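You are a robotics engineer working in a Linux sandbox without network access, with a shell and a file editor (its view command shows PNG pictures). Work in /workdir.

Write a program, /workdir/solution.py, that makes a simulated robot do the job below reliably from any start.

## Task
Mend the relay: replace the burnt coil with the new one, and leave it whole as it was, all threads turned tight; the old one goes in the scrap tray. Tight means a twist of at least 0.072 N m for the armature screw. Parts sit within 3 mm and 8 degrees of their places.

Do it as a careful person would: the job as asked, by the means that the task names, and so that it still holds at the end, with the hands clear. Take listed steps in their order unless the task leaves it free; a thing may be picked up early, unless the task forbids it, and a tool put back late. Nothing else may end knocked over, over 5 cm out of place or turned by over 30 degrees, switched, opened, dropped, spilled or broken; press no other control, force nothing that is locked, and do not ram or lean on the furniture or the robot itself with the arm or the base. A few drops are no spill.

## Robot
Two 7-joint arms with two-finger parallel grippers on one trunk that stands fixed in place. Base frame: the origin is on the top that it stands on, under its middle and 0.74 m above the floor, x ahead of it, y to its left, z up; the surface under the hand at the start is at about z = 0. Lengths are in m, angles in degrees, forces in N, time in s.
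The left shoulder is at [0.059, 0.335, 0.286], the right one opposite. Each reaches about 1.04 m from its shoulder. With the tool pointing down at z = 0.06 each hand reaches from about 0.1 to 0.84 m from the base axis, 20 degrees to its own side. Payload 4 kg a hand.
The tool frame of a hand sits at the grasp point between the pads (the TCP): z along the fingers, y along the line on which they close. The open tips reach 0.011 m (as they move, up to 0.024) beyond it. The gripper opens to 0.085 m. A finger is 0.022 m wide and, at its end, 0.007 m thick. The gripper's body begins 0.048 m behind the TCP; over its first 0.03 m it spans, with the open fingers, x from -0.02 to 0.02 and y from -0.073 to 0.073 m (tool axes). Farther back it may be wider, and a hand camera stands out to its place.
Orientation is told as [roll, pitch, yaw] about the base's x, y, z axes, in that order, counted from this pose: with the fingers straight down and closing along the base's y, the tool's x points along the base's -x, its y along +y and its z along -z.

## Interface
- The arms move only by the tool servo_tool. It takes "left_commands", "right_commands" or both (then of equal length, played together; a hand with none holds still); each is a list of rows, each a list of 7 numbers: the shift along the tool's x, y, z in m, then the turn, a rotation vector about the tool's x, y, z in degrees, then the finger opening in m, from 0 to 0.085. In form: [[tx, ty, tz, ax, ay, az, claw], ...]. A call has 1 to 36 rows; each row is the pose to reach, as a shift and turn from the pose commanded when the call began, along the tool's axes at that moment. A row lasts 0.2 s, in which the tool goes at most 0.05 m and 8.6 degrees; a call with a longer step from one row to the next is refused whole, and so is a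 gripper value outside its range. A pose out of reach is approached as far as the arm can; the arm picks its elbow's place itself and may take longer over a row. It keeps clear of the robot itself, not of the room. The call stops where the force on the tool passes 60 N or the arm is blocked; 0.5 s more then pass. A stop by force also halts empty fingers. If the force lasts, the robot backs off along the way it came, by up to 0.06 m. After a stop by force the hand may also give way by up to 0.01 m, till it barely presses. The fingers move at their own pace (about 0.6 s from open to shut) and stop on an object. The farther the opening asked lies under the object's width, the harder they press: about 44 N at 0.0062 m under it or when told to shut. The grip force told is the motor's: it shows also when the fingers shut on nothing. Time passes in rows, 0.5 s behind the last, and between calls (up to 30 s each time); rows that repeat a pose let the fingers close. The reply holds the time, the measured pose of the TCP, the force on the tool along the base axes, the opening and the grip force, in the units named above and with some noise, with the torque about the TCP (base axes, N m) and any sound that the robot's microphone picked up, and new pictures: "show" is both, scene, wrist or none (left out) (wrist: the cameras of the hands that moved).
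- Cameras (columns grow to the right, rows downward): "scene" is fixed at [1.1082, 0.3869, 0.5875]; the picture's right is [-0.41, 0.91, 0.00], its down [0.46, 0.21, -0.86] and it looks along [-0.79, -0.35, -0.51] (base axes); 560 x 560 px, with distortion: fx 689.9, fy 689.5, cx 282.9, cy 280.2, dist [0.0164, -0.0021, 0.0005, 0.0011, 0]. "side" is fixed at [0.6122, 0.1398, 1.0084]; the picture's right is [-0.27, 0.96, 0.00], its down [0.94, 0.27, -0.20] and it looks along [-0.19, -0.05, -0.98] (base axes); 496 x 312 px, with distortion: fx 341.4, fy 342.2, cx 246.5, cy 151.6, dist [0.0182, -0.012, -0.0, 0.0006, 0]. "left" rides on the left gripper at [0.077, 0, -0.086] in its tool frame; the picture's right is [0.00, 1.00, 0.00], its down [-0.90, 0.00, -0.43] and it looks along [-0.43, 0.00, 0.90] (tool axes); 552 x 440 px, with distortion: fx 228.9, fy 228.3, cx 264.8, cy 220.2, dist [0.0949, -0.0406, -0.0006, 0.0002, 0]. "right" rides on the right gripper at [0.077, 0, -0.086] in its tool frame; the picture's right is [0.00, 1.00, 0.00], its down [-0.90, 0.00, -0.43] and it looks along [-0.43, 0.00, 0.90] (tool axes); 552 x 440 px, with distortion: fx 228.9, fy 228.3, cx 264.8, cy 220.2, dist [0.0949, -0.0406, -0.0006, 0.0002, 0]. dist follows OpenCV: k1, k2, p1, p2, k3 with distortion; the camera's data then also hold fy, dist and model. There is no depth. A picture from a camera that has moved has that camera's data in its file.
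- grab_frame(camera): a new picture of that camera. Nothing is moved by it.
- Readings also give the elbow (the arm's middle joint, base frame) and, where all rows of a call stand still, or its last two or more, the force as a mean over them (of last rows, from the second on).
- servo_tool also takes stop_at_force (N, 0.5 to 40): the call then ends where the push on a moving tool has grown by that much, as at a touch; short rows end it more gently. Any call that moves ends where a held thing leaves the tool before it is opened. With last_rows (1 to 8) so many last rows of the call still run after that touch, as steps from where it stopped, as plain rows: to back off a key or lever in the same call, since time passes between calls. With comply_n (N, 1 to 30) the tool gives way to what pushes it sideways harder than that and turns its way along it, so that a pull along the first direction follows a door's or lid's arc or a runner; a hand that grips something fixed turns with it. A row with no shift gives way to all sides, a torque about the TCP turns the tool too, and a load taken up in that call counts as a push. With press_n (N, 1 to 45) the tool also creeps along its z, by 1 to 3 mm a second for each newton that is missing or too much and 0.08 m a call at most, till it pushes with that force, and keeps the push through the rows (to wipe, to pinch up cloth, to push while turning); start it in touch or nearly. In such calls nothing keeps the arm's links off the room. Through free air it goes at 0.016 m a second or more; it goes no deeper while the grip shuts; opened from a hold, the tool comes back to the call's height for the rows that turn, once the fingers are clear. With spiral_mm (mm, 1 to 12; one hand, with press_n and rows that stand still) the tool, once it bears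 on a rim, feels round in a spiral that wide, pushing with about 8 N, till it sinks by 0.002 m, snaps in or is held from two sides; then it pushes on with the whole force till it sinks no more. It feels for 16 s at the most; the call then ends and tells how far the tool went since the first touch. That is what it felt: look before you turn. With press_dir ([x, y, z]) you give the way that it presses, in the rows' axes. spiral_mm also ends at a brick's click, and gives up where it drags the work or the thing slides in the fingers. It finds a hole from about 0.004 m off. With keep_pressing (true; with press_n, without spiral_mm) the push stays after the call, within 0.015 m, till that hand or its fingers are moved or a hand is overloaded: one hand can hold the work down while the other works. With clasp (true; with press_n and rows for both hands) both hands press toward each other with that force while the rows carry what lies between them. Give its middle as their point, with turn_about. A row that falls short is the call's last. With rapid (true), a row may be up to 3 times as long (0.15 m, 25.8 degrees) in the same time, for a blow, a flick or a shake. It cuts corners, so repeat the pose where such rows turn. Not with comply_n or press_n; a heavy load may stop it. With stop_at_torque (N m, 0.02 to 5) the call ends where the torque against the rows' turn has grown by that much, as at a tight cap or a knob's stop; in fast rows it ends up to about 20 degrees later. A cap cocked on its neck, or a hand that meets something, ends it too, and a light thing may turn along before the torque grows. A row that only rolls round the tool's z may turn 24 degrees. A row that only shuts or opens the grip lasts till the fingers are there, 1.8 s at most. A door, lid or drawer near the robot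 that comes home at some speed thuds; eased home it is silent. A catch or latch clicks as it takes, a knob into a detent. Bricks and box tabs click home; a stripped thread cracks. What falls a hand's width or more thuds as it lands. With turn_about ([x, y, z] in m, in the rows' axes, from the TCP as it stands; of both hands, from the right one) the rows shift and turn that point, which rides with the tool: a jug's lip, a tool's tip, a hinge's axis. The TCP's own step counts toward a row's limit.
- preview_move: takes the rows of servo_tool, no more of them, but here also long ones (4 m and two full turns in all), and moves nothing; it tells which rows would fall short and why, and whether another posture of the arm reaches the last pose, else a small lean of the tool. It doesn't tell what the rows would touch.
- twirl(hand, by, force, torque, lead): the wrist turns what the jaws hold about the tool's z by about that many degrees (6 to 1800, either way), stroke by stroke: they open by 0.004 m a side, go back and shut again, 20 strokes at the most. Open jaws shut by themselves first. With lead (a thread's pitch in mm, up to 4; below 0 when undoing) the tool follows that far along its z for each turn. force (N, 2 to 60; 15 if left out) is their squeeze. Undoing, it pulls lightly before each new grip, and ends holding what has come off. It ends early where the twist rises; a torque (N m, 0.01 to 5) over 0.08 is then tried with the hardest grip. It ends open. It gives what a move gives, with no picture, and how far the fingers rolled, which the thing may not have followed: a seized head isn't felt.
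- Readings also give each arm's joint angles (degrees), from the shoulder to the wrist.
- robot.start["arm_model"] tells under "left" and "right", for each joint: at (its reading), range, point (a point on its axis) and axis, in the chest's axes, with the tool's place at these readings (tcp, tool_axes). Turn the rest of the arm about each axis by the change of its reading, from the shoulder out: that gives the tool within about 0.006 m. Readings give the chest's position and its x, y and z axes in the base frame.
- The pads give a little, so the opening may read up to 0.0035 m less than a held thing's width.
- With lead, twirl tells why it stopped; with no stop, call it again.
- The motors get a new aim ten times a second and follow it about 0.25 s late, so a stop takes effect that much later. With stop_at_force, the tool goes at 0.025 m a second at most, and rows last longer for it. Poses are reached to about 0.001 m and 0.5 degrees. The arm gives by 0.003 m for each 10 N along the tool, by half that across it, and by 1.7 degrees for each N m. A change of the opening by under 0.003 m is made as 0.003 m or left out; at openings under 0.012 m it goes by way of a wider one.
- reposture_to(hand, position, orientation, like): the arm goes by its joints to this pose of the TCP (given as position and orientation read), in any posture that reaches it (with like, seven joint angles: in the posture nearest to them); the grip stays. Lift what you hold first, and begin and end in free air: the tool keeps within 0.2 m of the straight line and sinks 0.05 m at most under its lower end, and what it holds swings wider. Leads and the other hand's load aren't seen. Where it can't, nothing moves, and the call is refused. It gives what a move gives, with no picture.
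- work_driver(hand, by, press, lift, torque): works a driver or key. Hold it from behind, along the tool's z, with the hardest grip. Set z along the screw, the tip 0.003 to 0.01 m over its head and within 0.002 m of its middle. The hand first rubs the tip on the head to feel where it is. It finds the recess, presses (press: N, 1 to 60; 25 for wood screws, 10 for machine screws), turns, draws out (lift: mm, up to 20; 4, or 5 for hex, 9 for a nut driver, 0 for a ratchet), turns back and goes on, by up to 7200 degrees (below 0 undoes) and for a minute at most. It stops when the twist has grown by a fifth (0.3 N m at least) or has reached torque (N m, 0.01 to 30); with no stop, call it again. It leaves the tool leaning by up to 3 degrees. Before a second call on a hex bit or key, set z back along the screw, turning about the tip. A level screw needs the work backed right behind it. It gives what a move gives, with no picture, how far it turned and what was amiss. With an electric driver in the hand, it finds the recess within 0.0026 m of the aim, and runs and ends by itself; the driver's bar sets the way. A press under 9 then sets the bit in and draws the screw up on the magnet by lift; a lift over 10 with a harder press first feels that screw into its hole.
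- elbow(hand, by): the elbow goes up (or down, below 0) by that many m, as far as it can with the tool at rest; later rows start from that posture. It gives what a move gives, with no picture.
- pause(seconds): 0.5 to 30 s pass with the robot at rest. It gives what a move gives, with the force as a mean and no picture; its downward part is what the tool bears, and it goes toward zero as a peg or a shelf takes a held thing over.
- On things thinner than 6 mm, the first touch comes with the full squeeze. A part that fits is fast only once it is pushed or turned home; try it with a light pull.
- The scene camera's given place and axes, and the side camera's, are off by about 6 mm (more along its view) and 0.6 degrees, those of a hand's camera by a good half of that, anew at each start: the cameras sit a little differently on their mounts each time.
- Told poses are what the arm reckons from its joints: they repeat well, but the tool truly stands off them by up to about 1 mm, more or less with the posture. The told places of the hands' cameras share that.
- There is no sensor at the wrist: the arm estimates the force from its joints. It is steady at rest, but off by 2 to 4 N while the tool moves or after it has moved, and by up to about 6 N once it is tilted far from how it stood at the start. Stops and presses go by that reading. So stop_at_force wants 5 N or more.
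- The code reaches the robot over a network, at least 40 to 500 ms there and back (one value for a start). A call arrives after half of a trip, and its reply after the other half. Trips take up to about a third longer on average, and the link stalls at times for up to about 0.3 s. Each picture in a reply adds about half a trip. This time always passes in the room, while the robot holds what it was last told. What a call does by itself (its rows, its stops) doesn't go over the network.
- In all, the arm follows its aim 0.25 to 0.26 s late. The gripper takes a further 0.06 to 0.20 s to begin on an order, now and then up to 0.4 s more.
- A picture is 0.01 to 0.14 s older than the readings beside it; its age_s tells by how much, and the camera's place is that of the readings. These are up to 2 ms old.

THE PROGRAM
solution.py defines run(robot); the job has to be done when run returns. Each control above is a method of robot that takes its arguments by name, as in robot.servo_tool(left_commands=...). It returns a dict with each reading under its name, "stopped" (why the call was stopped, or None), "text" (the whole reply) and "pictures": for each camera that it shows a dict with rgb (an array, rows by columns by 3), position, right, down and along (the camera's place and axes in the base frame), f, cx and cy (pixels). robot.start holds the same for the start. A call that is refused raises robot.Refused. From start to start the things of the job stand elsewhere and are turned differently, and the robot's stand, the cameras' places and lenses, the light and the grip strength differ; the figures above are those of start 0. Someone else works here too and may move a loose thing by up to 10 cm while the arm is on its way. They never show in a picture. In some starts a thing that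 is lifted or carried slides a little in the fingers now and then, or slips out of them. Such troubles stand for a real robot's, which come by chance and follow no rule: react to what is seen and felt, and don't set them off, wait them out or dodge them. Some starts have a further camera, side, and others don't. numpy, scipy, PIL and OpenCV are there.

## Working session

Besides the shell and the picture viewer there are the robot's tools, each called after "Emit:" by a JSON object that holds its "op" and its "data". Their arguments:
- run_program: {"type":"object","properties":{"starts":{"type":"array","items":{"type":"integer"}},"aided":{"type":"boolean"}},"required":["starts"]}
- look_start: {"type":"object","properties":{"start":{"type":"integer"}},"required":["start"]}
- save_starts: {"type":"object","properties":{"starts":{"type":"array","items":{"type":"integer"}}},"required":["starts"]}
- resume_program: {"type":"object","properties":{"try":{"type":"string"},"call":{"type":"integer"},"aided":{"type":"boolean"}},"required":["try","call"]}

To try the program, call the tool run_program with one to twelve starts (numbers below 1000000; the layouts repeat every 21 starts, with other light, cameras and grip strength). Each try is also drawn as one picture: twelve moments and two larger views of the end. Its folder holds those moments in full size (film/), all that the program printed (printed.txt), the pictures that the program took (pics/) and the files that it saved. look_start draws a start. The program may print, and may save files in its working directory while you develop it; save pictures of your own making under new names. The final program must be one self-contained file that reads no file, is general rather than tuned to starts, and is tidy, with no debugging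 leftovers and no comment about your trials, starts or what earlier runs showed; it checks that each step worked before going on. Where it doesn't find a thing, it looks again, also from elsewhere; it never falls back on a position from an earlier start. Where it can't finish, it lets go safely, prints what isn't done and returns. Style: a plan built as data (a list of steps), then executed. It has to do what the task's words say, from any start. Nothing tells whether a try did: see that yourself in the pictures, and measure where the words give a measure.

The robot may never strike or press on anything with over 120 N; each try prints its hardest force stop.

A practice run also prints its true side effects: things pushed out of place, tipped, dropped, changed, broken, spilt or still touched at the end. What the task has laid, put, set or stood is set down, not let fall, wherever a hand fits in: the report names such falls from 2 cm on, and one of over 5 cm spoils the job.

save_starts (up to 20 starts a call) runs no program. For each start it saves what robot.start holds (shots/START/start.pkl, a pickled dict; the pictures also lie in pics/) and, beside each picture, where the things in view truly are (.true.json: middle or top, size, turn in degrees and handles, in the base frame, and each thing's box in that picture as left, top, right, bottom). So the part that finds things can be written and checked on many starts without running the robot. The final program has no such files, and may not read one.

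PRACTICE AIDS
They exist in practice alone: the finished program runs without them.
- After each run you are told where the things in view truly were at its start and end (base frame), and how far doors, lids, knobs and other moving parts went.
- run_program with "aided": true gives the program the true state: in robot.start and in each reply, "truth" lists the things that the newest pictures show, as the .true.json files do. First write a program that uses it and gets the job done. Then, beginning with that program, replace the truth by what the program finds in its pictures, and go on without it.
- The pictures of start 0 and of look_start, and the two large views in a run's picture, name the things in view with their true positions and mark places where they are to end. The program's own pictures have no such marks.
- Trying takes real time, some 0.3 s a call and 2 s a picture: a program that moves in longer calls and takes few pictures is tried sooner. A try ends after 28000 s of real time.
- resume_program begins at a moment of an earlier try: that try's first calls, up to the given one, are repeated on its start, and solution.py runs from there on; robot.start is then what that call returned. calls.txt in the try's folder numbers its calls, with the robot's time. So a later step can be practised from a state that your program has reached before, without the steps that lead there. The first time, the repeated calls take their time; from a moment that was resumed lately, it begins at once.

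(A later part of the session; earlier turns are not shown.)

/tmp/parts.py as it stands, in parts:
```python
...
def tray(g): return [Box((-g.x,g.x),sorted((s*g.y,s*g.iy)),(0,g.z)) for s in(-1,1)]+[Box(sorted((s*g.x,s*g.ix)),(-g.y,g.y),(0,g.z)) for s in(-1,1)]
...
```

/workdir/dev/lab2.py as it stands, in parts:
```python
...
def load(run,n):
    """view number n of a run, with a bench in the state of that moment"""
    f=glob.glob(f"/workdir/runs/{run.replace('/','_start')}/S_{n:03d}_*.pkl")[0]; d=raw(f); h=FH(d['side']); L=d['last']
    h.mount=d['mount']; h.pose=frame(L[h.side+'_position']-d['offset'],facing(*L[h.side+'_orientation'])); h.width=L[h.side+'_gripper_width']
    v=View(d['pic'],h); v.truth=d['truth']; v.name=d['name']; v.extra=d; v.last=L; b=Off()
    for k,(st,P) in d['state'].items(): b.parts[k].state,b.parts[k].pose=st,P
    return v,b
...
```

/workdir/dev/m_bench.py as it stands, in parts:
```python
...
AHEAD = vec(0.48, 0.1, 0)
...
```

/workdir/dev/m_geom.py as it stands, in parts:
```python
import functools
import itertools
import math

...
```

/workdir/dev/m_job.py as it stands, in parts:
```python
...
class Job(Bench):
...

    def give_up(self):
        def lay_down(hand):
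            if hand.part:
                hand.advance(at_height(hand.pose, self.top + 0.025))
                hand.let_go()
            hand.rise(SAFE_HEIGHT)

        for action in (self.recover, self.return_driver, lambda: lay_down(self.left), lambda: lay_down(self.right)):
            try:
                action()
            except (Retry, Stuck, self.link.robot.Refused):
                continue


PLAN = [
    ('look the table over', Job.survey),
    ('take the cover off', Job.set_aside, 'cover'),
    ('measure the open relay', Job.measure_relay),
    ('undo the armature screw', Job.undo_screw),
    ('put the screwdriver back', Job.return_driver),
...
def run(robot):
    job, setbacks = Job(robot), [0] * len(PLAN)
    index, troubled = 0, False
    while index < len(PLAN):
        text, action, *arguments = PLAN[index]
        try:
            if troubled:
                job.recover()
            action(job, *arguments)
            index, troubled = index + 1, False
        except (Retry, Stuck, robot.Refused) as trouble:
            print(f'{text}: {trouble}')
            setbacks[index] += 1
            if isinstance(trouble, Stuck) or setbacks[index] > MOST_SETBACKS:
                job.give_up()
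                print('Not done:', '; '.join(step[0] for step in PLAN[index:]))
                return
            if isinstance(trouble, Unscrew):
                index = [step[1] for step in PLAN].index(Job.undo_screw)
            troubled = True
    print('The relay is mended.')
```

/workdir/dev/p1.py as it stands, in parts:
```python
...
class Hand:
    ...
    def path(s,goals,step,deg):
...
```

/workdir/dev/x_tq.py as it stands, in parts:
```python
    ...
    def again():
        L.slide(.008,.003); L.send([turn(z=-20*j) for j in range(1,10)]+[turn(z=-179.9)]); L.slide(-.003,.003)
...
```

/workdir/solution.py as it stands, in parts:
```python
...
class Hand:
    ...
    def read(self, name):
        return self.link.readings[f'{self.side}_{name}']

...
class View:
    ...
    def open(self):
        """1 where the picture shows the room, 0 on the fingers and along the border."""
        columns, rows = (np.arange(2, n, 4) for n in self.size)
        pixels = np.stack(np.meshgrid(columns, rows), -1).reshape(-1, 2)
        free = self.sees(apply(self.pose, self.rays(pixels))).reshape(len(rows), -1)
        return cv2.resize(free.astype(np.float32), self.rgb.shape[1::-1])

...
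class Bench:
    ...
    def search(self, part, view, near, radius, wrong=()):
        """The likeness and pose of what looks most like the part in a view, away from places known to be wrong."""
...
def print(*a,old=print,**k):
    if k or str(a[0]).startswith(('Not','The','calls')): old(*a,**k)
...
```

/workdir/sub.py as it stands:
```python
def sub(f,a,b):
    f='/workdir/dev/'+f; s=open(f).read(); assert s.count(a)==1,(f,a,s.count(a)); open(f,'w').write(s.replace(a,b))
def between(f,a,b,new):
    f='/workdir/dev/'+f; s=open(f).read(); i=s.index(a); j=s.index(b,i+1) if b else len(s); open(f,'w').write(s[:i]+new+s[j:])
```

```bash
cd /workdir && grep -h " stroke 1\|TROUBLE\|SLIDE\|SCREW\|  tip " runs/054_start97/log.txt | cut -c1-150 | sed -n 1,90p
```

```text
[58 t193] SLIDE cross screwdriver right [22.39 -0.22 12.34] belief [18.53  0.   14.85] yaw -82.0 tilt 45 z 0.126
[81 t241]  tip 027 0.48 [-0.24 -1.11  0.46] true 2.5
[84 t245] SLIDE cross screwdriver left [ 1.19  3.75 67.5 ] belief [-0.09 -0.44 67.46] yaw 163.0 tilt 87 z 0.195
[91 t261] SLIDE cross screwdriver left [ 1.26  3.25 64.7 ] belief [-0.09 -0.44 67.46] yaw 166.0 tilt 87 z 0.197
[96 t268] SLIDE cross screwdriver left [ 0.66  4.15 61.41] belief [-0.09 -0.44 67.46] yaw -148.0 tilt 86 z 0.233
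[103 t284]  tip 033 0.56 [ 1.01  0.03 -6.46] true -4.0
[137 t363] SLIDE cross screwdriver left [ 1.08  4.14 58.4 ] belief [ 0.38  0.01 60.54] yaw -172.0 tilt 86 z 0.195
[144 t373] SLIDE cross screwdriver left [-0.37  4.25 54.21] belief [ 0.38  0.01 60.54] yaw -159.0 tilt 86 z 0.234
[151 t390]  tip 043 0.54 [ -1.29   0.09 -14.64] true -11.8
[260 t630] SLIDE cross screwdriver right [14.13 -0.97 10.67] belief [13.36 -0.   14.56] yaw -82.0 tilt 45 z 0.132
[314 t748] SLIDE relay armature left [ -1.85  13.1  114.97] belief [ 5.75  0.   19.69] yaw -171.0 tilt 0 z 0.007
[314 t748] SCREW [0.501, 0.142, 0.005] tilt 55
[314 t748] TROUBLE Slipped the armature slipped from the left hand ['set_aside:1602', 'set_down:1522', 'bring:1455', 'hover:1446', 'carry:1442', 'move
[418 t996] SLIDE relay armature left [ 6.28 -0.6  23.38] belief [ 6.1   0.   18.49] yaw 180.0 tilt 5 z 0.089
[426 t1008] TROUBLE Retry the armature does not lie on its posts with the screw standing in its hole ['fit_armature:1797', 'lay_armature_on:1821']
[503 t1150]  tip 124 0.61 [0.39 0.39 3.43] true 5.6
[517 t1177]  tip 129 0.59 [0.1  0.4  3.55] true 5.8
[531 t1204]  tip 134 0.60 [-0.07  0.12  3.4 ] true 6.0
[576 t1317] SCREW [0.501, 0.215, 0.007] tilt 180
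[585 t1335] TROUBLE Retry the screw does not stand in its hole ['tighten_screw:2085']
[622 t1418] SCREW [0.466, 0.197, 0.004] tilt 74
[656 t1495] SCREW [0.475, 0.07, 0.082] tilt 0
[695 t1579]  tip 165 0.60 [-0.54 -0.02  2.65] true 5.3
[703 t1597]  stroke 1 6 head 89.2 False d 142.0 top 0.088
[708 t1611] SLIDE cross screwdriver left [ 1.5   4.72 66.19] belief [-0.22 -0.01 69.65] yaw -43.0 tilt 87 z 0.2
[708 t1611]  stroke 1 6 head 88.9 False d 176.0 top 0.088
[720 t1635] SLIDE cross screwdriver left [ 2.02  4.03 62.72] belief [ 0.53 -1.   65.  ] yaw -9.0 tilt 87 z 0.217
[721 t1636]  tip 172 0.51 [ 3.89  1.31 -3.91] true -2.9
[729 t1654]  stroke 1 6 head 88.4 False d 94.0 top 0.088
[737 t1673]  stroke 1 6 head 88.2 False d 91.0 top 0.088
[745 t1690]  stroke 1 6 head 87.9 False d 88.0 top 0.087
[753 t1707]  stroke 1 6 head 87.7 False d 90.0 top 0.087
[761 t1725]  stroke 1 6 head 87.6 False d 91.0 top 0.087
[766 t1738] SLIDE cross screwdriver left [ 1.75  4.02 59.93] belief [ 1.49  0.5  63.12] yaw -39.0 tilt 86 z 0.199
[766 t1738]  stroke 1 6 head 87.5 False d 89.0 top 0.087
[775 t1754] SLIDE cross screwdriver left [ 1.53  3.08 57.1 ] belief [ 0.59 -0.87 55.62] yaw 168.0 tilt 87 z 0.214
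[780 t1765]  tip 183 0.57 [  2.8    0.13 -11.42] true -8.4
[786 t1780]  stroke 1 6 head 87.2 False d 93.0 top 0.087
[794 t1797]  stroke 1 6 head 86.8 False d 176.0 top 0.086
[799 t1811]  stroke 1 6 head 86.6 False d 92.0 top 0.086
[804 t1824]  stroke 1 6 head 86.3 False d 179.0 top 0.086
[809 t1836] SLIDE cross screwdriver left [ 0.89  3.27 54.19] belief [ 0.99  0.05 55.6 ] yaw 155.0 tilt 87 z 0.195
[810 t1839]  stroke 1 6 head 85.8 False d 177.0 top 0.085
[822 t1864]  tip 193 0.57 [  0.31  -0.19 -14.45] true -11.3
[828 t1879]  stroke 1 6 head 85.4 False d 96.0 top 0.085
[836 t1897]  stroke 1 6 head 85.2 False d 177.0 top 0.085
[841 t1910]  stroke 1 6 head 84.9 False d 93.0 top 0.084
[849 t1928]  stroke 1 6 head 84.7 False d 84.0 top 0.084
[857 t1944]  stroke 1 6 head 84.5 False d 90.0 top 0.084
[865 t1960]  stroke 1 6 head 84.3 False d 31.0 top 0.084
[873 t1977]  stroke 1 6 head 84.3 True d 34.0 top 0.084
[882 t1994]  stroke 1 6 head 84.3 True d 6.0 top 0.084
[899 t2027] SLIDE cross screwdriver right [15.31 -0.98 10.34] belief [13.55 -0.   14.56] yaw -82.0 tilt 45 z 0.132
[903 t2038] SLIDE cross screwdriver right [ 53.21 -93.97  55.45] belief [13.55 -0.   14.56] yaw -11.0 tilt 89 z 0.013
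[903 t2038] TROUBLE Slipped the driver slipped from the right hand ['return_driver:2001', 'bring:1455', 'hover:1446', 'carry:1442', 'move:254', 'play:
[943 t2118] TROUBLE Retry the cover is not where it was ['fit_cover:1832', 'lift:1581', 'pick:1400', 'look:1389', 'follow:1247']
```

```bash
cd /workdir && grep -h " stroke \|TROUBLE\|SLIDE\|SCREW\|  tip " runs/054_start99/log.txt | cut -c1-130 | sed -n 1,90p
```

```text
[83 t269]  tip 027 0.50 [ 0.06 -0.86  1.27] true 2.6
[91 t287]  stroke -1 6 head 84.5 False d 156.0 top 0.084
[99 t305]  stroke -1 6 head 84.9 False d 93.0 top 0.085
[105 t321]  stroke -1 6 head 84.9 False d 89.0 top 0.085
[110 t333] SLIDE cross screwdriver left [ 0.55  4.01 65.8 ] belief [ 0.03 -0.35 68.27] yaw -22.0 tilt 87 z 0.184
[112 t338]  stroke -1 6 head 85.0 False d 88.0 top 0.085
[125 t366]  tip 036 0.52 [-1.13 -0.21 -2.07] true 0.0
[133 t384]  stroke -1 6 head 85.2 False d 93.0 top 0.085
[141 t402]  stroke -1 6 head 85.5 False d 178.0 top 0.086
[146 t416]  stroke -1 6 head 85.9 False d 94.0 top 0.086
[147 t418] SLIDE cross screwdriver left [ 1.45  3.85 61.6 ] belief [-0.44 -0.08 64.93] yaw 166.0 tilt 87 z 0.198
[160 t445]  tip 044 0.54 [ 2.83 -0.01 -6.42] true -4.7
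[168 t464]  stroke -1 6 head 86.1 False d 178.0 top 0.086
[174 t479]  stroke -1 6 head 86.4 False d 89.0 top 0.086
[182 t497]  stroke -1 6 head 86.6 False d 89.0 top 0.087
[190 t515]  stroke -1 6 head 86.7 False d 92.0 top 0.087
[195 t530]  stroke -1 6 head 86.9 False d 90.0 top 0.087
[203 t548]  stroke -1 6 head 87.1 False d 90.0 top 0.087
[204 t550] SLIDE cross screwdriver left [ 0.5   3.46 58.1 ] belief [ 1.06 -0.01 60.6 ] yaw 167.0 tilt 87 z 0.198
[217 t577]  tip 055 0.49 [ 2.29 -0.14 -9.54] true -7.5
[222 t591]  stroke -1 6 head 87.3 False d 178.0 top 0.088
[228 t607] SLIDE cross screwdriver left [ 0.12  3.39 55.19] belief [ 0.83 -0.05 57.47] yaw -170.0 tilt 87 z 0.197
[228 t607]  stroke -1 6 head 87.8 False d 89.0 top 0.088
[236 t625]  stroke -1 6 head 88.1 False d 93.0 top 0.088
[244 t644]  stroke -1 6 head 88.2 False d 178.0 top 0.088
[251 t661]  stroke -1 6 head 88.7 False d 90.0 top 0.089
[259 t679]  stroke -1 6 head 88.9 False d 5.0 top 0.089
[273 t708]  tip 066 0.53 [ -0.27  -0.15 -14.5 ] true -12.8
[281 t727]  stroke -1 6 head 88.9 False d 84.0 top 0.089
[282 t728] SLIDE cross screwdriver left [-0.21  3.33 52.59] belief [-0.09 -0.05 52.5 ] yaw 156.0 tilt 87 z 0.197
[289 t745]  stroke -1 6 head 89.1 False d 94.0 top 0.089
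[303 t776] SLIDE cross screwdriver right [14.33 -0.85 11.88] belief [13.5  -0.   14.56] yaw -82.0 tilt 45 z 0.131
[477 t1163] SLIDE cross screwdriver left [ 1.2   3.16 65.32] belief [ 0.  0. 67.] yaw -143.0 tilt 86 z 0.238
[485 t1180]  tip 115 0.52 [ 2.31 -0.08 -2.36] true -0.3
[491 t1197]  stroke 1 6 head 88.9 False d 176.0 top 0.088
[499 t1214]  stroke 1 6 head 88.7 False d 26.0 top 0.088
[508 t1231]  stroke 1 6 head 88.6 False d 2.0 top 0.088
[516 t1249]  stroke 1 6 head 88.6 False d 152.0 top 0.088
[524 t1267]  stroke 1 6 head 88.2 False d 91.0 top 0.088
[530 t1285]  stroke 1 6 head 88.0 False d 180.0 top 0.087
[537 t1302]  stroke 1 6 head 87.7 False d 89.0 top 0.087
[545 t1318]  stroke 1 6 head 87.4 False d 24.0 top 0.087
[551 t1336]  stroke 1 6 head 87.2 False d 117.0 top 0.087
[559 t1356]  stroke 1 6 head 87.2 False d 129.0 top 0.087
[567 t1374]  stroke 1 6 head 86.7 False d 29.0 top 0.087
[572 t1392]  stroke 1 6 head 86.5 False d 152.0 top 0.086
[580 t1410]  stroke 1 6 head 86.3 False d 89.0 top 0.086
[586 t1428]  stroke 1 6 head 86.2 False d 91.0 top 0.086
[593 t1445]  stroke 1 6 head 86.2 False d 89.0 top 0.086
[601 t1464] SLIDE cross screwdriver left [ 2.32  3.43 61.5 ] belief [ 0.9  -0.03 64.65] yaw -37.0 tilt 87 z 0.197
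[601 t1464]  stroke 1 6 head 85.8 False d 181.0 top 0.085
[612 t1489] SLIDE cross screwdriver left [ 0.52  3.65 57.  ] belief [ 0.79 -0.16 60.37] yaw -28.0 tilt 87 z 0.217
[613 t1490]  tip 136 0.50 [ 3.45  1.51 -7.77] true -8.6
[621 t1512]  stroke 1 6 head 85.5 False d 33.0 top 0.085
[634 t1539]  tip 142 0.50 [ -1.38   0.05 -10.5 ] true -8.8
[641 t1557]  stroke 1 6 head 85.3 False d 147.0 top 0.085
[647 t1572]  stroke 1 6 head 85.1 False d 54.0 top 0.085
[655 t1591]  stroke 1 6 head 85.0 False d 36.0 top 0.085
[660 t1604]  stroke 1 6 head 84.8 False d 1.0 top 0.085
[668 t1621]  stroke 1 6 head 84.9 False d 0.0 top 0.085
[674 t1636]  stroke 1 8 head 84.9 False d 88.0 top 0.084
[682 t1656]  stroke 1 8 head 84.7 False d 90.0 top 0.084
[687 t1669]  stroke 1 8 head 84.6 False d 90.0 top 0.084
[688 t1670] SLIDE cross screwdriver left [ 0.92  3.66 53.1 ] belief [-0.5   0.02 56.5 ] yaw -23.0 tilt 87 z 0.196
[701 t1697]  tip 155 0.52 [  0.54  -0.06 -14.54] true -12.4
[709 t1716]  stroke 1 8 head 84.3 False d 6.0 top 0.084
[717 t1732]  stroke 1 8 head 84.2 True d 28.0 top 0.084
[724 t1747]  stroke 1 8 head 84.3 True d 8.0 top 0.084
[738 t1779] SLIDE cross screwdriver right [15.02 -0.31 10.03] belief [13.46 -0.   14.56] yaw -81.0 tilt 45 z 0.132
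```

```bash
cd /workdir && for d in runs/054_*; do echo "$d first: $(grep -h ' side ' $d/log.txt | head -2 | cut -d' ' -f6-8 | tr '\n' ' ') last: $(grep -h ' side ' $d/log.txt | tail -3 | cut -d' ' -f6-8| tr '\n' ' ')"; done; grep -h END runs/054_start97/log.txt; grep -h "END" runs/0[345]*/log.txt | grep -o "'armature screw': ([^)]*)" | awk '{print $5}' | sort | uniq -c
```

```text
runs/054_start100 first: 0.92 h 84.0 0.90 h 84.0  last: 0.90 h 84.1 0.92 h 84.0 0.90 h 84.0 
runs/054_start102 first: 0.96 h 83.9 0.96 h 83.9  last: 0.91 h 83.8 0.87 h 83.8 0.89 h 83.8 
runs/054_start103 first: 0.91 h 84.4 0.91 h 84.4  last: 0.91 h 83.7 0.91 h 83.8 0.92 h 83.7 
runs/054_start105 first: 0.96 h 84.2 0.96 h 84.2  last: 0.96 h 83.9 0.94 h 84.0 0.96 h 84.0 
runs/054_start106 first: 0.95 h 84.2 0.94 h 84.2  last: 0.95 h 83.8 0.95 h 83.8 0.95 h 83.8 
runs/054_start109 first: 0.96 h 83.9 0.97 h 83.8  last: 0.96 h 83.4 0.95 h 83.4 0.95 h 83.4 
runs/054_start87 first: 0.97 h 83.7 0.96 h 83.7  last: 0.96 h 83.8 0.96 h 83.7 0.96 h 83.8 
runs/054_start95 first: 0.97 h 84.5 0.96 h 84.5  last: 0.96 h 84.6 0.95 h 84.7 0.96 h 84.7 
runs/054_start96 first: 0.92 h 84.0 0.92 h 84.0  last: 0.93 h 83.6 0.91 h 83.6 0.91 h 83.6 
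runs/054_start97 first: 0.95 h 84.1 0.96 h 84.1  last: 0.93 h 84.3 0.96 h 84.3 0.95 h 84.4 
runs/054_start98 first: 0.96 h 83.8 0.96 h 83.8  last: 0.95 h 83.6 0.94 h 83.6 0.95 h 83.6 
runs/054_start99 first: 0.94 h 84.5 0.93 h 84.5  last: 0.94 h 84.2 0.94 h 84.3 0.94 h 84.3 
[980 t2211] END {'coil': ([0.506, 0.07, 0.053], -180.0, 0), 'relay armature': ([0.503, 0.069, 0.084], 179.0, 0), 'armature screw': ([0.475, 0.07, 0.078], 93.0, 0), 'relay cover': ([0.5, 0.07, 0.06], 180.0, 0), 'burnt coil': ([0.202, -0.028, 0.025], -167.0, 0), 'leaflet': ([0.481, -0.242, 0.133], 170.0, 0), 'cross screwdriver': ([0.314, 0.139, 0.013], 32.0, 79), 'scrap tray': ([0.187, -0.031, 0.015], -167.0, 0), 'kitting board': ([0.78, 0.03, 0.008], -180.0, 0)}
      1 -0.733],
      8 0.004],
      1 0.005],
      3 0.007],
     62 0.077],
      2 0.078],
      1 0.081],
      5 0.082],
      1 0.084],
      1 0.08],
```

View /workdir/runs/054_start97/film.png

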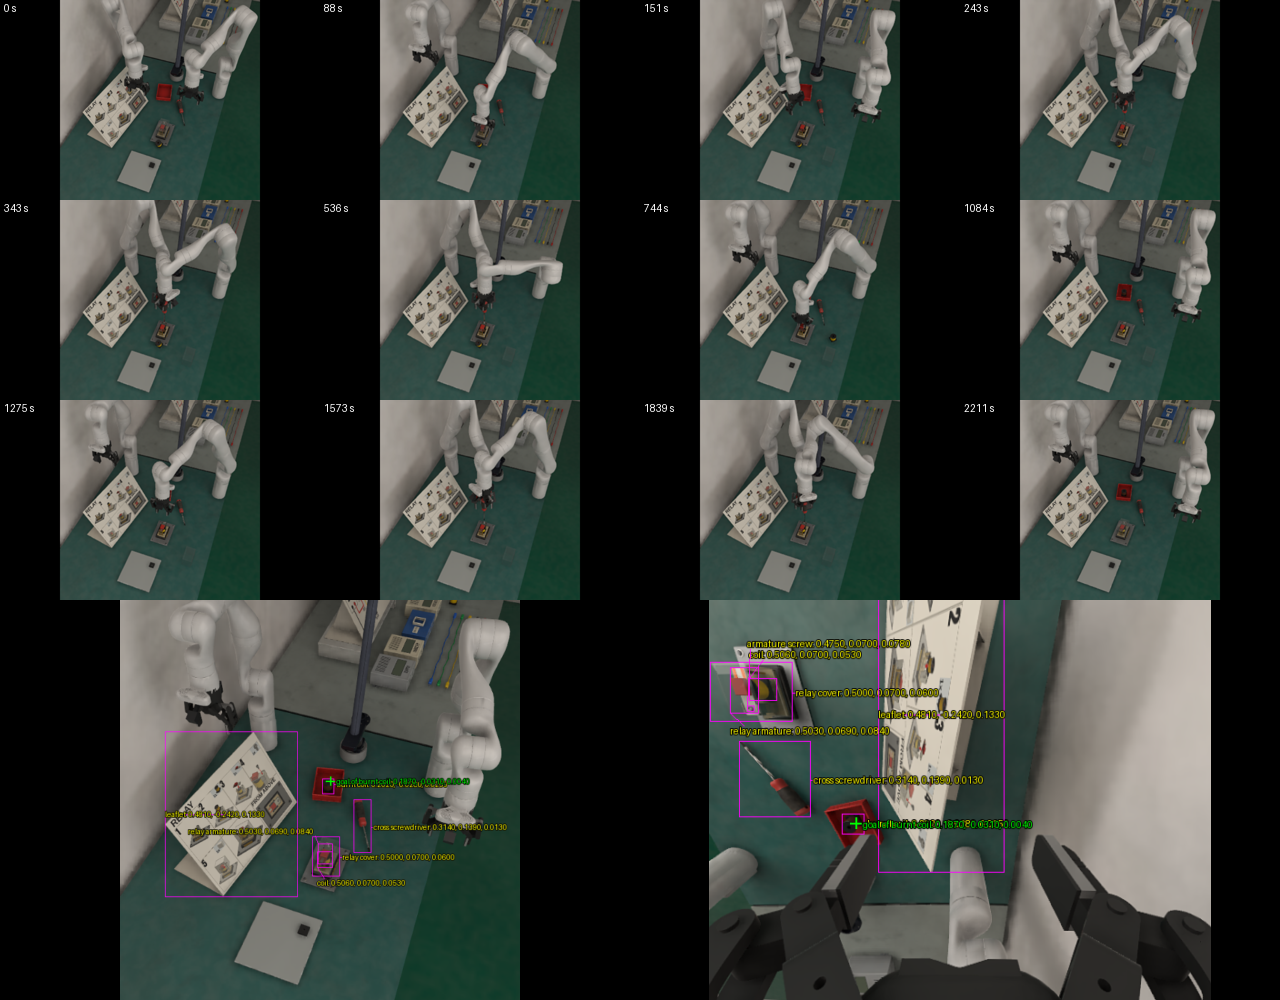

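```bash
cd /workdir && cat > /tmp/e2.py <<'EOF'
from sub import *
sub('m_geom.py', "import functools\nimport itertools\n", '''"""Mend the relay: replace its burnt coil with the new one and put the old one in the scrap tray.

PLAN, at the end of the file, lists the steps. Things are found by fitting their shapes to the pictures
of the hand cameras. The left hand handles the parts and works the screwdriver; the right hand fetches
the screwdriver and watches the screw from the side. A step that fails its check is begun again.
"""
import functools
import itertools
''')
sub('m_job.py', """            except (Retry, Stuck, self.link.robot.Refused):
                continue
""", """            except Exception as trouble:
                print(f'letting go: {trouble}')
""")
sub('m_job.py', """        except (Retry, Stuck, robot.Refused) as trouble:
""", """        except Exception as trouble:
""")
sub('m_job.py', """    def give_up(self):
""", '''    def give_up(self):
        """Put down whatever the hands hold and raise them."""
''')
EOF
./py /tmp/e2.py; ./mk; python - <<'EOF'
import ast,re,collections
src=open('/workdir/solution.py').read()
t=ast.parse(src)
names=collections.Counter(re.findall(r'[A-Za-z_]\w*',src))
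for n in ast.walk(t):
    if isinstance(n,(ast.FunctionDef,ast.ClassDef)) and names[n.name]<2: print('unused',n.name)
for n in t.body:
    if isinstance(n,ast.Assign):
        for x in ast.walk(n.targets[0]):
            if isinstance(x,ast.Name) and names[x.id]<2: print('unused const',x.id)
print([ (i+1,l.strip()) for i,l in enumerate(src.split('\n')) if re.search(r'truth|pickle|open\(|debug|start \d|trial|TODO',l)])
EOF
grep -n "#" solution.py | cut -c1-150
```

```text
2167 solution.py
smoke ok
unused run
[(647, 'def open(self):')]
35:# ---------------------------------------------------------------- geometry
151:# ---------------------------------------------------------------- motion
389:# ---------------------------------------------------------------- shapes (given in mm, kept in m)
565:# ---------------------------------------------------------------- pictures
788:# ---------------------------------------------------------------- the parts (mm)
845:# ---------------------------------------------------------------- finding things
1048:# ---------------------------------------------------------------- finding, taking and putting
1057:# By the head, with the shank standing out beside the pads; or end to end, to get it away from an edge.
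1062:# The TCP's height over an upright part's foot, the opening to come with and the width to expect.
1111:    # ------------------------------------------------------------ seeing
1283:    # ------------------------------------------------------------ handling
1535:# ---------------------------------------------------------------- the job
1539:# The top of the undone screw's head in the armature's frame: standing on its post, and hanging free.
1542:# How far the head rises at least till the screw is out of its thread.
1580:    # ------------------------------------------------------------ the parts
1866:    # ------------------------------------------------------------ the driver
2093:    # ------------------------------------------------------------ setbacks and the end
```

```bash
cd /workdir && sed -i 's/def open(self)/def room(self)/; s/self\.open\b/self.room/g' dev/m_view.py && grep -n "\.open\b" dev/*.py | grep -v "Image.open" | head; ./mk; grep -n "\bopen\b" solution.py | cut -c1-140; cp solution.py /tmp/final_v1.py; md5sum solution.py; cat dev/smoke.py | head -20
```

```text
2167 solution.py
smoke ok
343:        """Shut the fingers on something of this width, or open them again; tells whether it was there."""
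352:        """Centre the open fingers on something that must not be jolted, and bring them up to it in small steps."""
1187:        """Poses from which the left camera sees a point, the hand keeping to the open part of the table."""
2131:    ('measure the open relay', Job.measure_relay),
bba77d5d2c5cb16333f352d5d8c3fb90  solution.py
import pickle,runpy,os,glob
os.makedirs('/tmp/smoke',exist_ok=True); os.chdir('/tmp/smoke')
class Done(BaseException): pass
class R:
    start=pickle.load(open('/workdir/shots/0/start.pkl','rb'))
    class Refused(Exception): pass
    def __getattr__(s,k):
        def f(**a): raise Done
        return f
R.start['truth']=[dict(name='coil',centre=[0,0,0],yaw=0,tilt=0)]
try: runpy.run_path('/workdir/solution.py')['run'](R())
except Done: print('smoke ok')
```

```bash
cd /workdir && cat > /tmp/t1.py <<'EOF'
from lab2 import *
import glob,os
fs=sorted(glob.glob('/workdir/runs/054_start98/S_*.pkl'))
print([os.path.basename(f) for f in fs[:4]])
v,b=load('054/98',12)
for p in (b.tray,b.driver,b.coil,b.cover):
    print(p.name,b.search(p,v,AHEAD,0.6)[0])
EOF
timeout 300 ./py /tmp/t1.py
```

```text
['S_001_survey.pkl', 'S_002_survey.pkl', 'S_003_survey.pkl', 'S_004_measure.pkl']
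tray 0
driver 0
new coil 0.6548499612074496
cover 0.3791075831398507
```

Emit:
{"op": "run_program", "data": {"starts": [20,107,108,110,111,112,113,114,115,116,117,122]}}

```text
start 20: the program ran to its end; ended at 1450 s after 600 calls; force stops 0; side effects: none; picture: runs/055_start20/film.png
truly, at the start (base frame, m): coil middle [0.641, 0.14, 0.021], turned 70.0 degrees; relay armature middle [0.502, 0.07, 0.084], turned 180.0 degrees; armature screw middle [0.475, 0.07, 0.077], turned 180.0 degrees; relay cover middle [0.5, 0.07, 0.06], turned 180.0 degrees; burnt coil middle [0.506, 0.07, 0.053], turned 180.0 degrees; scrap tray top [0.263, -0.006, 0.004], turned -179.0 degrees; leaflet middle [0.511, -0.226, 0.133], turned 165.0 degrees; scrap tray middle [0.263, -0.006, 0.015], turned -179.0 degrees
truly, at the end (base frame, m): coil middle [0.507, 0.07, 0.053], turned -1.0 degrees; relay armature middle [0.502, 0.07, 0.084], turned -180.0 degrees; armature screw middle [0.475, 0.07, 0.077], turned -156.0 degrees; relay cover middle [0.5, 0.07, 0.06], turned -180.0 degrees; burnt coil middle [0.278, -0.006, 0.025], turned -179.0 degrees; scrap tray top [0.263, -0.006, 0.004], turned -179.0 degrees; leaflet middle [0.511, -0.226, 0.133], turned 165.0 degrees
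The relay is mended.

start 107: the program ran to its end; ended at 1463 s after 625 calls; force stops 0; side effects: none; picture: runs/055_start107/film.png
truly, at the start (base frame, m): coil middle [0.681, 0.166, 0.021], turned 48.0 degrees; relay armature middle [0.502, 0.07, 0.084], turned 180.0 degrees; armature screw middle [0.475, 0.07, 0.077], turned 180.0 degrees; relay cover middle [0.5, 0.07, 0.06], turned 180.0 degrees; burnt coil middle [0.506, 0.07, 0.053], turned 180.0 degrees; scrap tray top [0.242, -0.063, 0.004], turned -178.0 degrees; leaflet middle [0.59, -0.188, 0.133], turned -177.0 degrees; cross screwdriver middle [0.23, 0.053, 0.015], turned -6.0 degrees; scrap tray middle [0.242, -0.063, 0.015], turned -178.0 degrees
truly, at the end (base frame, m): coil middle [0.506, 0.07, 0.053], turned 0.0 degrees; relay armature middle [0.502, 0.07, 0.084], turned -180.0 degrees; armature screw middle [0.475, 0.07, 0.077], turned -147.0 degrees; relay cover middle [0.5, 0.07, 0.06], turned -180.0 degrees; burnt coil middle [0.257, -0.062, 0.025], turned -178.0 degrees; scrap tray top [0.242, -0.063, 0.004], turned -178.0 degrees; leaflet middle [0.59, -0.188, 0.133], turned -177.0 degrees
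The relay is mended.

start 108: the program ran to its end; ended at 1598 s after 701 calls; force stops 0; side effects: none; picture: runs/055_start108/film.png
truly, at the start (base frame, m): coil middle [0.825, 0.22, 0.029], turned -122.0 degrees; relay armature middle [0.552, 0.07, 0.084], turned 180.0 degrees; armature screw middle [0.525, 0.07, 0.077], turned 180.0 degrees; relay cover middle [0.55, 0.07, 0.06], turned 180.0 degrees; burnt coil middle [0.556, 0.07, 0.053], turned 180.0 degrees; scrap tray top [0.28, -0.044, 0.004], turned 174.0 degrees; scrap tray middle [0.28, -0.044, 0.015], turned 174.0 degrees; cross screwdriver middle [0.243, 0.083, 0.015], turned -11.0 degrees; leaflet middle [0.654, -0.182, 0.133], turned -161.0 degrees
truly, at the end (base frame, m): coil middle [0.557, 0.07, 0.053], turned -180.0 degrees; relay armature middle [0.552, 0.07, 0.084], turned 180.0 degrees; armature screw middle [0.525, 0.07, 0.077], turned 37.0 degrees; relay cover middle [0.55, 0.07, 0.06], turned -180.0 degrees; burnt coil middle [0.295, -0.046, 0.025], turned 174.0 degrees; scrap tray top [0.28, -0.044, 0.004], turned 174.0 degrees; leaflet middle [0.654, -0.182, 0.133], turned -161.0 degrees
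fit the new coil: the new coil slipped from the left hand
fit the new coil: the new coil slipped from the left hand
The relay is mended.

start 110: the program ran to its end; ended at 2220 s after 982 calls; force stops 0; side effects: none; picture: runs/055_start110/film.png
truly, at the start (base frame, m): coil middle [0.692, 0.152, 0.029], turned 61.0 degrees; relay armature middle [0.502, 0.12, 0.084], turned 180.0 degrees; armature screw middle [0.475, 0.12, 0.077], turned 180.0 degrees; relay cover middle [0.5, 0.12, 0.06], turned 180.0 degrees; burnt coil middle [0.506, 0.12, 0.053], turned 180.0 degrees; scrap tray top [0.229, -0.014, 0.004], turned -163.0 degrees; leaflet middle [0.63, -0.154, 0.133], turned 163.0 degrees; kitting board middle [0.721, 0.184, 0.008], turned 178.0 degrees; scrap tray middle [0.229, -0.014, 0.015], turned -163.0 degrees; cross screwdriver middle [0.187, 0.122, 0.015], turned -6.0 degrees
truly, at the end (base frame, m): coil middle [0.507, 0.12, 0.053], turned 0.0 degrees; relay armature middle [0.501, 0.12, 0.088], turned 180.0 degrees; armature screw middle [0.479, 0.117, 0.084], turned -52.0 degrees; relay cover middle [0.601, 0.344, 0.036], turned 175.0 degrees; burnt coil middle [0.243, -0.01, 0.025], turned -162.0 degrees; scrap tray top [0.229, -0.014, 0.004], turned -163.0 degrees; cross screwdriver middle [0.185, 0.118, 0.012], turned -10.0 degrees; leaflet middle [0.63, -0.154, 0.133], turned 163.0 degrees; scrap tray middle [0.229, -0.014, 0.015], turned -163.0 degrees
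undo the armature screw: the driver slipped from the right hand
undo the armature screw: the driver slipped from the left hand
undo the armature screw: the driver slipped from the right hand
undo the armature screw: the driver slipped from the right hand
undo the armature screw: the driver slipped from the right hand
put the screwdriver back: the right hand did not get hold of the driver
put the screwdriver back: the right hand did not get hold of the driver
put the screwdriver back: the right hand did not get hold of the driver
put the screwdriver back: the right hand did not get hold of the driver
put the screwdriver back: the right hand did not get hold of the driver
put the screwdriver back: the right hand did not get hold of the driver
put the screwdriver back: the right hand did not get hold of the driver
put the screwdriver back: the right hand did not get hold of the driver
put the screwdriver back: the right hand did not get hold of the driver
put the screwdriver back: the driver slipped from the left hand
put the screwdriver back: the driver slipped from the right hand
put the armature on: the armature does not lie on its posts with the screw standing in its hole
put the armature on: the armature does not sit in its place
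put the armature on: the armature does not sit in its place
put the armature on: the armature does not sit in its place
put the armature on: the armature does not sit in its place
put the armature on: the armature does not lie on its posts with the screw standing in its hole
put the armature on: the screw is nowhere to be seen
Not done: put the armature on; tighten the armature screw; put the screwdriver back again; snap the cover on; take the hands clear

start 111: the program ran to its end; ended at 1967 s after 874 calls; force stops 0; side effects: relay driver is still touched; picture: runs/055_start111/film.png
truly, at the start (base frame, m): coil middle [0.691, 0.05, 0.021], turned -112.0 degrees; relay armature middle [0.552, 0.07, 0.084], turned 180.0 degrees; armature screw middle [0.525, 0.07, 0.077], turned 180.0 degrees; relay cover middle [0.55, 0.07, 0.06], turned 180.0 degrees; burnt coil middle [0.556, 0.07, 0.053], turned 180.0 degrees; scrap tray top [0.232, 0.01, 0.004], turned -170.0 degrees; leaflet middle [0.436, -0.235, 0.133], turned -168.0 degrees; cross screwdriver middle [0.314, 0.207, 0.015], turned 15.0 degrees; scrap tray middle [0.232, 0.01, 0.015], turned -170.0 degrees
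truly, at the end (base frame, m): coil middle [0.556, 0.07, 0.053], turned 180.0 degrees; relay armature middle [0.552, 0.07, 0.084], turned -180.0 degrees; armature screw middle [0.525, 0.07, 0.077], turned 22.0 degrees; relay cover middle [0.621, 0.27, 0.036], turned -180.0 degrees; burnt coil middle [0.248, 0.012, 0.025], turned -170.0 degrees; scrap tray top [0.232, 0.01, 0.004], turned -170.0 degrees; cross screwdriver middle [0.348, 0.207, 0.085], turned -89.0 degrees; scrap tray middle [0.232, 0.01, 0.015], turned -170.0 degrees
put the screwdriver back: the driver slipped from the left hand
stand the new coil ready: the new coil has been moved
put the screwdriver back again: the right hand did not get hold of the driver
put the screwdriver back again: the right hand did not get hold of the driver
put the screwdriver back again: the right hand did not get hold of the driver
put the screwdriver back again: the right hand did not get hold of the driver
put the screwdriver back again: the right hand did not get hold of the driver
put the screwdriver back again: the right hand did not get hold of the driver
put the screwdriver back again: the right hand did not get hold of the driver
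put the screwdriver back again: the right hand did not get hold of the driver
put the screwdriver back again: the right hand did not get hold of the driver
put the screwdriver back again: the right hand did not get hold of the driver
put the screwdriver back again: the right hand did not get hold of the driver
put the screwdriver back again: the right hand did not get hold of the driver
put the screwdriver back again: the right hand did not get hold of the driver
put the screwdriver back again: the right hand did not get hold of the driver
put the screwdriver back again: the right hand did not get hold of the driver
put the screwdriver back again: the right hand did not get hold of the driver
put the screwdriver back again: the right hand did not get hold of the driver
put the screwdriver back again: the right hand did not get hold of the driver
put the screwdriver back again: the right hand did not get hold of the driver
put the screwdriver back again: the right hand did not get hold of the driver
put the screwdriver back again: the right hand did not get hold of the driver
letting go: the right hand did not get hold of the driver
Not done: put the screwdriver back again; snap the cover on; take the hands clear

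start 112: the program ran to its end; ended at 1304 s after 529 calls; force stops 0; side effects: none; picture: runs/055_start112/film.png
truly, at the start (base frame, m): coil middle [0.843, 0.182, 0.021], turned -175.0 degrees; relay armature middle [0.502, 0.07, 0.084], turned -180.0 degrees; armature screw middle [0.475, 0.07, 0.077], turned -180.0 degrees; relay cover middle [0.5, 0.07, 0.06], turned -180.0 degrees; burnt coil middle [0.506, 0.07, 0.053], turned -180.0 degrees; scrap tray top [0.329, -0.003, 0.004], turned 169.0 degrees; leaflet middle [0.46, -0.241, 0.133], turned -166.0 degrees; scrap tray middle [0.329, -0.003, 0.015], turned 169.0 degrees; cross screwdriver middle [0.228, 0.203, 0.015], turned -25.0 degrees
truly, at the end (base frame, m): coil middle [0.506, 0.07, 0.053], turned -180.0 degrees; relay armature middle [0.502, 0.07, 0.084], turned 180.0 degrees; armature screw middle [0.475, 0.07, 0.077], turned -59.0 degrees; relay cover middle [0.5, 0.07, 0.06], turned -180.0 degrees; burnt coil middle [0.344, -0.005, 0.025], turned 169.0 degrees; scrap tray top [0.329, -0.003, 0.004], turned 169.0 degrees; leaflet middle [0.46, -0.241, 0.133], turned -166.0 degrees; cross screwdriver middle [0.228, 0.203, 0.015], turned -25.0 degrees
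The relay is mended.

start 113: the program ran to its end; ended at 1013 s after 408 calls; force stops 0; side effects: none; picture: runs/055_start113/film.png
truly, at the start (base frame, m): coil middle [0.764, 0.205, 0.024], turned 30.0 degrees; relay armature middle [0.502, 0.07, 0.084], turned -180.0 degrees; armature screw middle [0.475, 0.07, 0.077], turned -180.0 degrees; relay cover middle [0.5, 0.07, 0.06], turned -180.0 degrees; burnt coil middle [0.506, 0.07, 0.053], turned -180.0 degrees; scrap tray top [0.238, -0.034, 0.004], turned 150.0 degrees; scrap tray middle [0.238, -0.034, 0.015], turned 150.0 degrees; leaflet middle [0.572, -0.239, 0.133], turned -166.0 degrees; cross screwdriver middle [0.309, 0.224, 0.015], turned -34.0 degrees
truly, at the end (base frame, m): coil middle [0.506, 0.07, 0.053], turned 0.0 degrees; relay armature middle [0.502, 0.071, 0.084], turned -179.0 degrees; armature screw middle [0.475, 0.07, 0.082], turned -20.0 degrees; relay cover middle [0.608, 0.225, 0.036], turned 164.0 degrees; burnt coil middle [0.251, -0.042, 0.025], turned 150.0 degrees; scrap tray top [0.238, -0.034, 0.004], turned 150.0 degrees; cross screwdriver middle [0.354, 0.307, 0.013], turned -97.0 degrees; leaflet middle [0.572, -0.239, 0.133], turned -166.0 degrees
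tighten the armature screw: the driver slipped from the left hand
tighten the armature screw: a pose is out of the right hand's reach
tighten the armature screw: a pose is out of the right hand's reach
tighten the armature screw: a pose is out of the right hand's reach
tighten the armature screw: a pose is out of the right hand's reach
tighten the armature screw: a pose is out of the right hand's reach
tighten the armature screw: a pose is out of the right hand's reach
tighten the armature screw: a pose is out of the right hand's reach
tighten the armature screw: a pose is out of the right hand's reach
tighten the armature screw: a pose is out of the right hand's reach
tighten the armature screw: a pose is out of the right hand's reach
tighten the armature screw: a pose is out of the right hand's reach
tighten the armature screw: a pose is out of the right hand's reach
tighten the armature screw: a pose is out of the right hand's reach
tighten the armature screw: a pose is out of the right hand's reach
tighten the armature screw: a pose is out of the right hand's reach
tighten the armature screw: a pose is out of the right hand's reach
tighten the armature screw: a pose is out of the right hand's reach
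tighten the armature screw: a pose is out of the right hand's reach
tighten the armature screw: a pose is out of the right hand's reach
tighten the armature screw: a pose is out of the right hand's reach
letting go: a pose is out of the right hand's reach
Not done: tighten the armature screw; put the screwdriver back again; snap the cover on; take the hands clear

start 114: the program ran to its end; ended at 1387 s after 584 calls; force stops 0; side effects: none; picture: runs/055_start114/film.png
truly, at the start (base frame, m): coil middle [0.79, 0.258, 0.021], turned -97.0 degrees; relay armature middle [0.402, 0.07, 0.084], turned 180.0 degrees; armature screw middle [0.375, 0.07, 0.077], turned 180.0 degrees; relay cover middle [0.4, 0.07, 0.06], turned 180.0 degrees; burnt coil middle [0.406, 0.07, 0.053], turned 180.0 degrees; scrap tray top [0.14, 0.002, 0.004], turned 166.0 degrees; leaflet middle [0.406, -0.237, 0.133], turned -165.0 degrees; kitting board middle [0.68, 0.03, 0.008], turned 180.0 degrees; scrap tray middle [0.14, 0.002, 0.015], turned 166.0 degrees; cross screwdriver middle [0.167, 0.129, 0.015], turned -12.0 degrees
truly, at the end (base frame, m): coil middle [0.406, 0.07, 0.053], turned 179.0 degrees; relay armature middle [0.402, 0.07, 0.084], turned -180.0 degrees; armature screw middle [0.375, 0.07, 0.077], turned -58.0 degrees; relay cover middle [0.4, 0.07, 0.06], turned 180.0 degrees; burnt coil middle [0.154, -0.002, 0.025], turned 166.0 degrees; scrap tray top [0.14, 0.002, 0.004], turned 166.0 degrees; leaflet middle [0.406, -0.237, 0.133], turned -165.0 degrees
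put the screwdriver back again: the driver slipped from the left hand
The relay is mended.

start 115: the program ran to its end; ended at 2500 s after 1094 calls; force stops 0; side effects: relay driver is still touched; picture: runs/055_start115/film.png
truly, at the start (base frame, m): coil middle [0.647, -0.001, 0.029], turned -1.0 degrees; relay armature middle [0.502, 0.07, 0.084], turned 180.0 degrees; armature screw middle [0.475, 0.07, 0.077], turned 180.0 degrees; relay cover middle [0.5, 0.07, 0.06], turned 180.0 degrees; burnt coil middle [0.506, 0.07, 0.053], turned 180.0 degrees; scrap tray top [0.195, -0.072, 0.004], turned 177.0 degrees; leaflet middle [0.494, -0.228, 0.133], turned 177.0 degrees; cross screwdriver middle [0.286, 0.162, 0.015], turned 32.0 degrees; scrap tray middle [0.195, -0.072, 0.015], turned 177.0 degrees; kitting board middle [0.744, 0.02, 0.008], turned -159.0 degrees
truly, at the end (base frame, m): coil middle [0.507, 0.07, 0.053], turned 0.0 degrees; relay armature middle [0.503, 0.069, 0.084], turned 179.0 degrees; armature screw middle [0.475, 0.07, 0.078], turned -27.0 degrees; relay cover middle [0.62, 0.272, 0.036], turned -179.0 degrees; burnt coil middle [0.21, -0.073, 0.025], turned 176.0 degrees; scrap tray top [0.195, -0.072, 0.004], turned 177.0 degrees; cross screwdriver middle [0.348, 0.205, 0.086], turned -89.0 degrees; scrap tray middle [0.195, -0.072, 0.015], turned 177.0 degrees
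put the armature on: the armature slipped from the left hand
tighten the armature screw: the driver slipped from the right hand
tighten the armature screw: the driver slipped from the left hand
tighten the armature screw: the driver has shifted
tighten the armature screw: the driver slipped from the right hand
put the screwdriver back again: the right hand did not get hold of the driver
put the screwdriver back again: the right hand did not get hold of the driver
put the screwdriver back again: the right hand did not get hold of the driver
put the screwdriver back again: the right hand did not get hold of the driver
put the screwdriver back again: the right hand did not get hold of the driver
put the screwdriver back again: the right hand did not get hold of the driver
put the screwdriver back again: the right hand did not get hold of the driver
put the screwdriver back again: the right hand did not get hold of the driver
put the screwdriver back again: the right hand did not get hold of the driver
put the screwdriver back again: the right hand did not get hold of the driver
put the screwdriver back again: the right hand did not get hold of the driver
put the screwdriver back again: the right hand did not get hold of the driver
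put the screwdriver back again: the right hand did not get hold of the driver
put the screwdriver back again: the right hand did not get hold of the driver
put the screwdriver back again: the right hand did not get hold of the driver
put the screwdriver back again: the right hand did not get hold of the driver
put the screwdriver back again: the right hand did not get hold of the driver
put the screwdriver back again: the right hand did not get hold of the driver
put the screwdriver back again: the right hand did not get hold of the driver
put the screwdriver back again: the right hand did not get hold of the driver
put the screwdriver back again: the right hand did not get hold of the driver
letting go: the right hand did not get hold of the driver
Not done: put the screwdriver back again; snap the cover on; take the hands clear

start 116: the program ran to its end; ended at 1404 s after 593 calls; force stops 0; side effects: none; picture: runs/055_start116/film.png
truly, at the start (base frame, m): coil middle [0.875, 0.127, 0.029], turned -85.0 degrees; relay armature middle [0.552, 0.12, 0.084], turned -180.0 degrees; armature screw middle [0.525, 0.12, 0.077], turned -180.0 degrees; relay cover middle [0.55, 0.12, 0.06], turned -180.0 degrees; burnt coil middle [0.556, 0.12, 0.053], turned -180.0 degrees; scrap tray top [0.369, 0.051, 0.004], turned 170.0 degrees; leaflet middle [0.475, -0.143, 0.133], turned -178.0 degrees; scrap tray middle [0.369, 0.051, 0.015], turned 170.0 degrees; cross screwdriver middle [0.217, 0.202, 0.015], turned -14.0 degrees
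truly, at the end (base frame, m): coil middle [0.556, 0.12, 0.053], turned 180.0 degrees; relay armature middle [0.552, 0.12, 0.084], turned 180.0 degrees; armature screw middle [0.525, 0.12, 0.077], turned -61.0 degrees; relay cover middle [0.55, 0.12, 0.06], turned 180.0 degrees; burnt coil middle [0.383, 0.048, 0.025], turned 170.0 degrees; scrap tray top [0.369, 0.051, 0.004], turned 170.0 degrees; leaflet middle [0.475, -0.143, 0.133], turned -178.0 degrees
The relay is mended.

start 117: the program ran to its end; ended at 1625 s after 688 calls; force stops 0; side effects: none; picture: runs/055_start117/film.png
truly, at the start (base frame, m): coil middle [0.753, 0.167, 0.029], turned 152.0 degrees; relay armature middle [0.452, 0.07, 0.084], turned -180.0 degrees; relay cover middle [0.45, 0.07, 0.06], turned -180.0 degrees; burnt coil middle [0.456, 0.07, 0.053], turned -180.0 degrees; scrap tray top [0.135, 0.002, 0.004], turned -175.0 degrees; leaflet middle [0.402, -0.194, 0.133], turned 173.0 degrees; cross screwdriver middle [0.201, 0.111, 0.015], turned 11.0 degrees; scrap tray middle [0.135, 0.002, 0.015], turned -175.0 degrees
truly, at the end (base frame, m): coil middle [0.456, 0.07, 0.053], turned 1.0 degrees; relay armature middle [0.452, 0.07, 0.083], turned 180.0 degrees; armature screw middle [0.425, 0.07, 0.077], turned -161.0 degrees; relay cover middle [0.45, 0.07, 0.06], turned 180.0 degrees; burnt coil middle [0.15, 0.001, 0.025], turned -177.0 degrees; scrap tray top [0.135, -0.001, 0.004], turned -177.0 degrees; leaflet middle [0.402, -0.194, 0.133], turned 173.0 degrees
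fit the new coil: the new coil slipped from the left hand
tighten the armature screw: the driver slipped from the right hand
snap the cover on: the cover has been moved
The relay is mended.

start 122: the program ran to its end; ended at 1288 s after 551 calls; force stops 0; side effects: none; picture: runs/055_start122/film.png
truly, at the start (base frame, m): coil middle [0.812, 0.11, 0.024], turned -122.0 degrees; relay armature middle [0.402, 0.07, 0.084], turned -180.0 degrees; armature screw middle [0.375, 0.07, 0.077], turned -180.0 degrees; relay cover middle [0.4, 0.07, 0.06], turned -180.0 degrees; burnt coil middle [0.406, 0.07, 0.053], turned -180.0 degrees; scrap tray top [0.178, -0.118, 0.004], turned -178.0 degrees; leaflet middle [0.533, -0.209, 0.133], turned -178.0 degrees; scrap tray middle [0.178, -0.118, 0.015], turned -178.0 degrees; kitting board middle [0.72, 0.149, 0.008], turned 151.0 degrees
truly, at the end (base frame, m): coil middle [0.406, 0.07, 0.053], turned -180.0 degrees; relay armature middle [0.402, 0.07, 0.084], turned 180.0 degrees; armature screw middle [0.375, 0.07, 0.077], turned 114.0 degrees; relay cover middle [0.4, 0.07, 0.06], turned -180.0 degrees; burnt coil middle [0.193, -0.119, 0.025], turned -178.0 degrees; scrap tray top [0.178, -0.118, 0.004], turned -178.0 degrees; leaflet middle [0.533, -0.209, 0.133], turned -178.0 degrees
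The relay is mended.
```

```bash
cd /workdir; ls runs/055_start111; ls runs/055_start111/pics | tail -12; wc runs/055_start111/calls.txt; sed -n 655,720p runs/055_start111/calls.txt | cut -c1-200
```

```text
calls.txt
film
film.png
pics
printed.txt
solution.py
617_right.json
617_right.png
625_right.json
625_right.png
633_right.json
633_right.png
638_right.json
638_right.png
647_right.json
647_right.png
657_right.json
657_right.png
  874  3496 20628 runs/055_start111/calls.txt
655 1572.0 s servo_tool
656 1574.3 s servo_tool
657 1575.8 s reposture_to
658 1577.0 s servo_tool
659 1580.9 s servo_tool
660 1582.1 s servo_tool
661 1583.3 s servo_tool
662 1585.2 s servo_tool
663 1586.8 s servo_tool
664 1589.0 s servo_tool
665 1591.1 s servo_tool
666 1592.5 s reposture_to
667 1593.9 s servo_tool
668 1596.2 s servo_tool
669 1597.8 s reposture_to
670 1599.0 s servo_tool
671 1602.8 s servo_tool
672 1604.1 s servo_tool
673 1605.5 s servo_tool
674 1606.7 s servo_tool
675 1608.4 s servo_tool
676 1610.0 s servo_tool
677 1612.3 s servo_tool
678 1614.3 s servo_tool
679 1615.8 s reposture_to
680 1617.2 s servo_tool
681 1619.5 s servo_tool
682 1621.0 s reposture_to
683 1622.2 s servo_tool
684 1626.2 s servo_tool
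685 1627.5 s servo_tool
686 1629.1 s servo_tool
687 1630.5 s servo_tool
688 1632.8 s servo_tool
689 1634.8 s servo_tool
690 1636.2 s reposture_to
691 1637.7 s servo_tool
692 1639.9 s servo_tool
693 1641.4 s reposture_to
694 1642.7 s servo_tool
695 1646.4 s servo_tool
696 1647.7 s servo_tool
697 1648.9 s servo_tool
698 1650.2 s servo_tool
699 1651.8 s servo_tool
700 1653.5 s servo_tool
701 1655.7 s servo_tool
702 1657.7 s servo_tool
703 1659.1 s reposture_to
704 1660.6 s servo_tool
705 1662.8 s servo_tool
706 1664.3 s reposture_to
707 1665.6 s servo_tool
708 1669.2 s servo_tool
709 1670.5 s servo_tool
710 1671.7 s servo_tool
711 1673.0 s servo_tool
712 1674.6 s servo_tool
713 1676.2 s servo_tool
714 1678.5 s servo_tool
715 1680.5 s servo_tool
716 1681.9 s reposture_to
717 1683.4 s servo_tool
718 1685.6 s servo_tool
719 1687.2 s reposture_to
720 1688.4 s servo_tool
```

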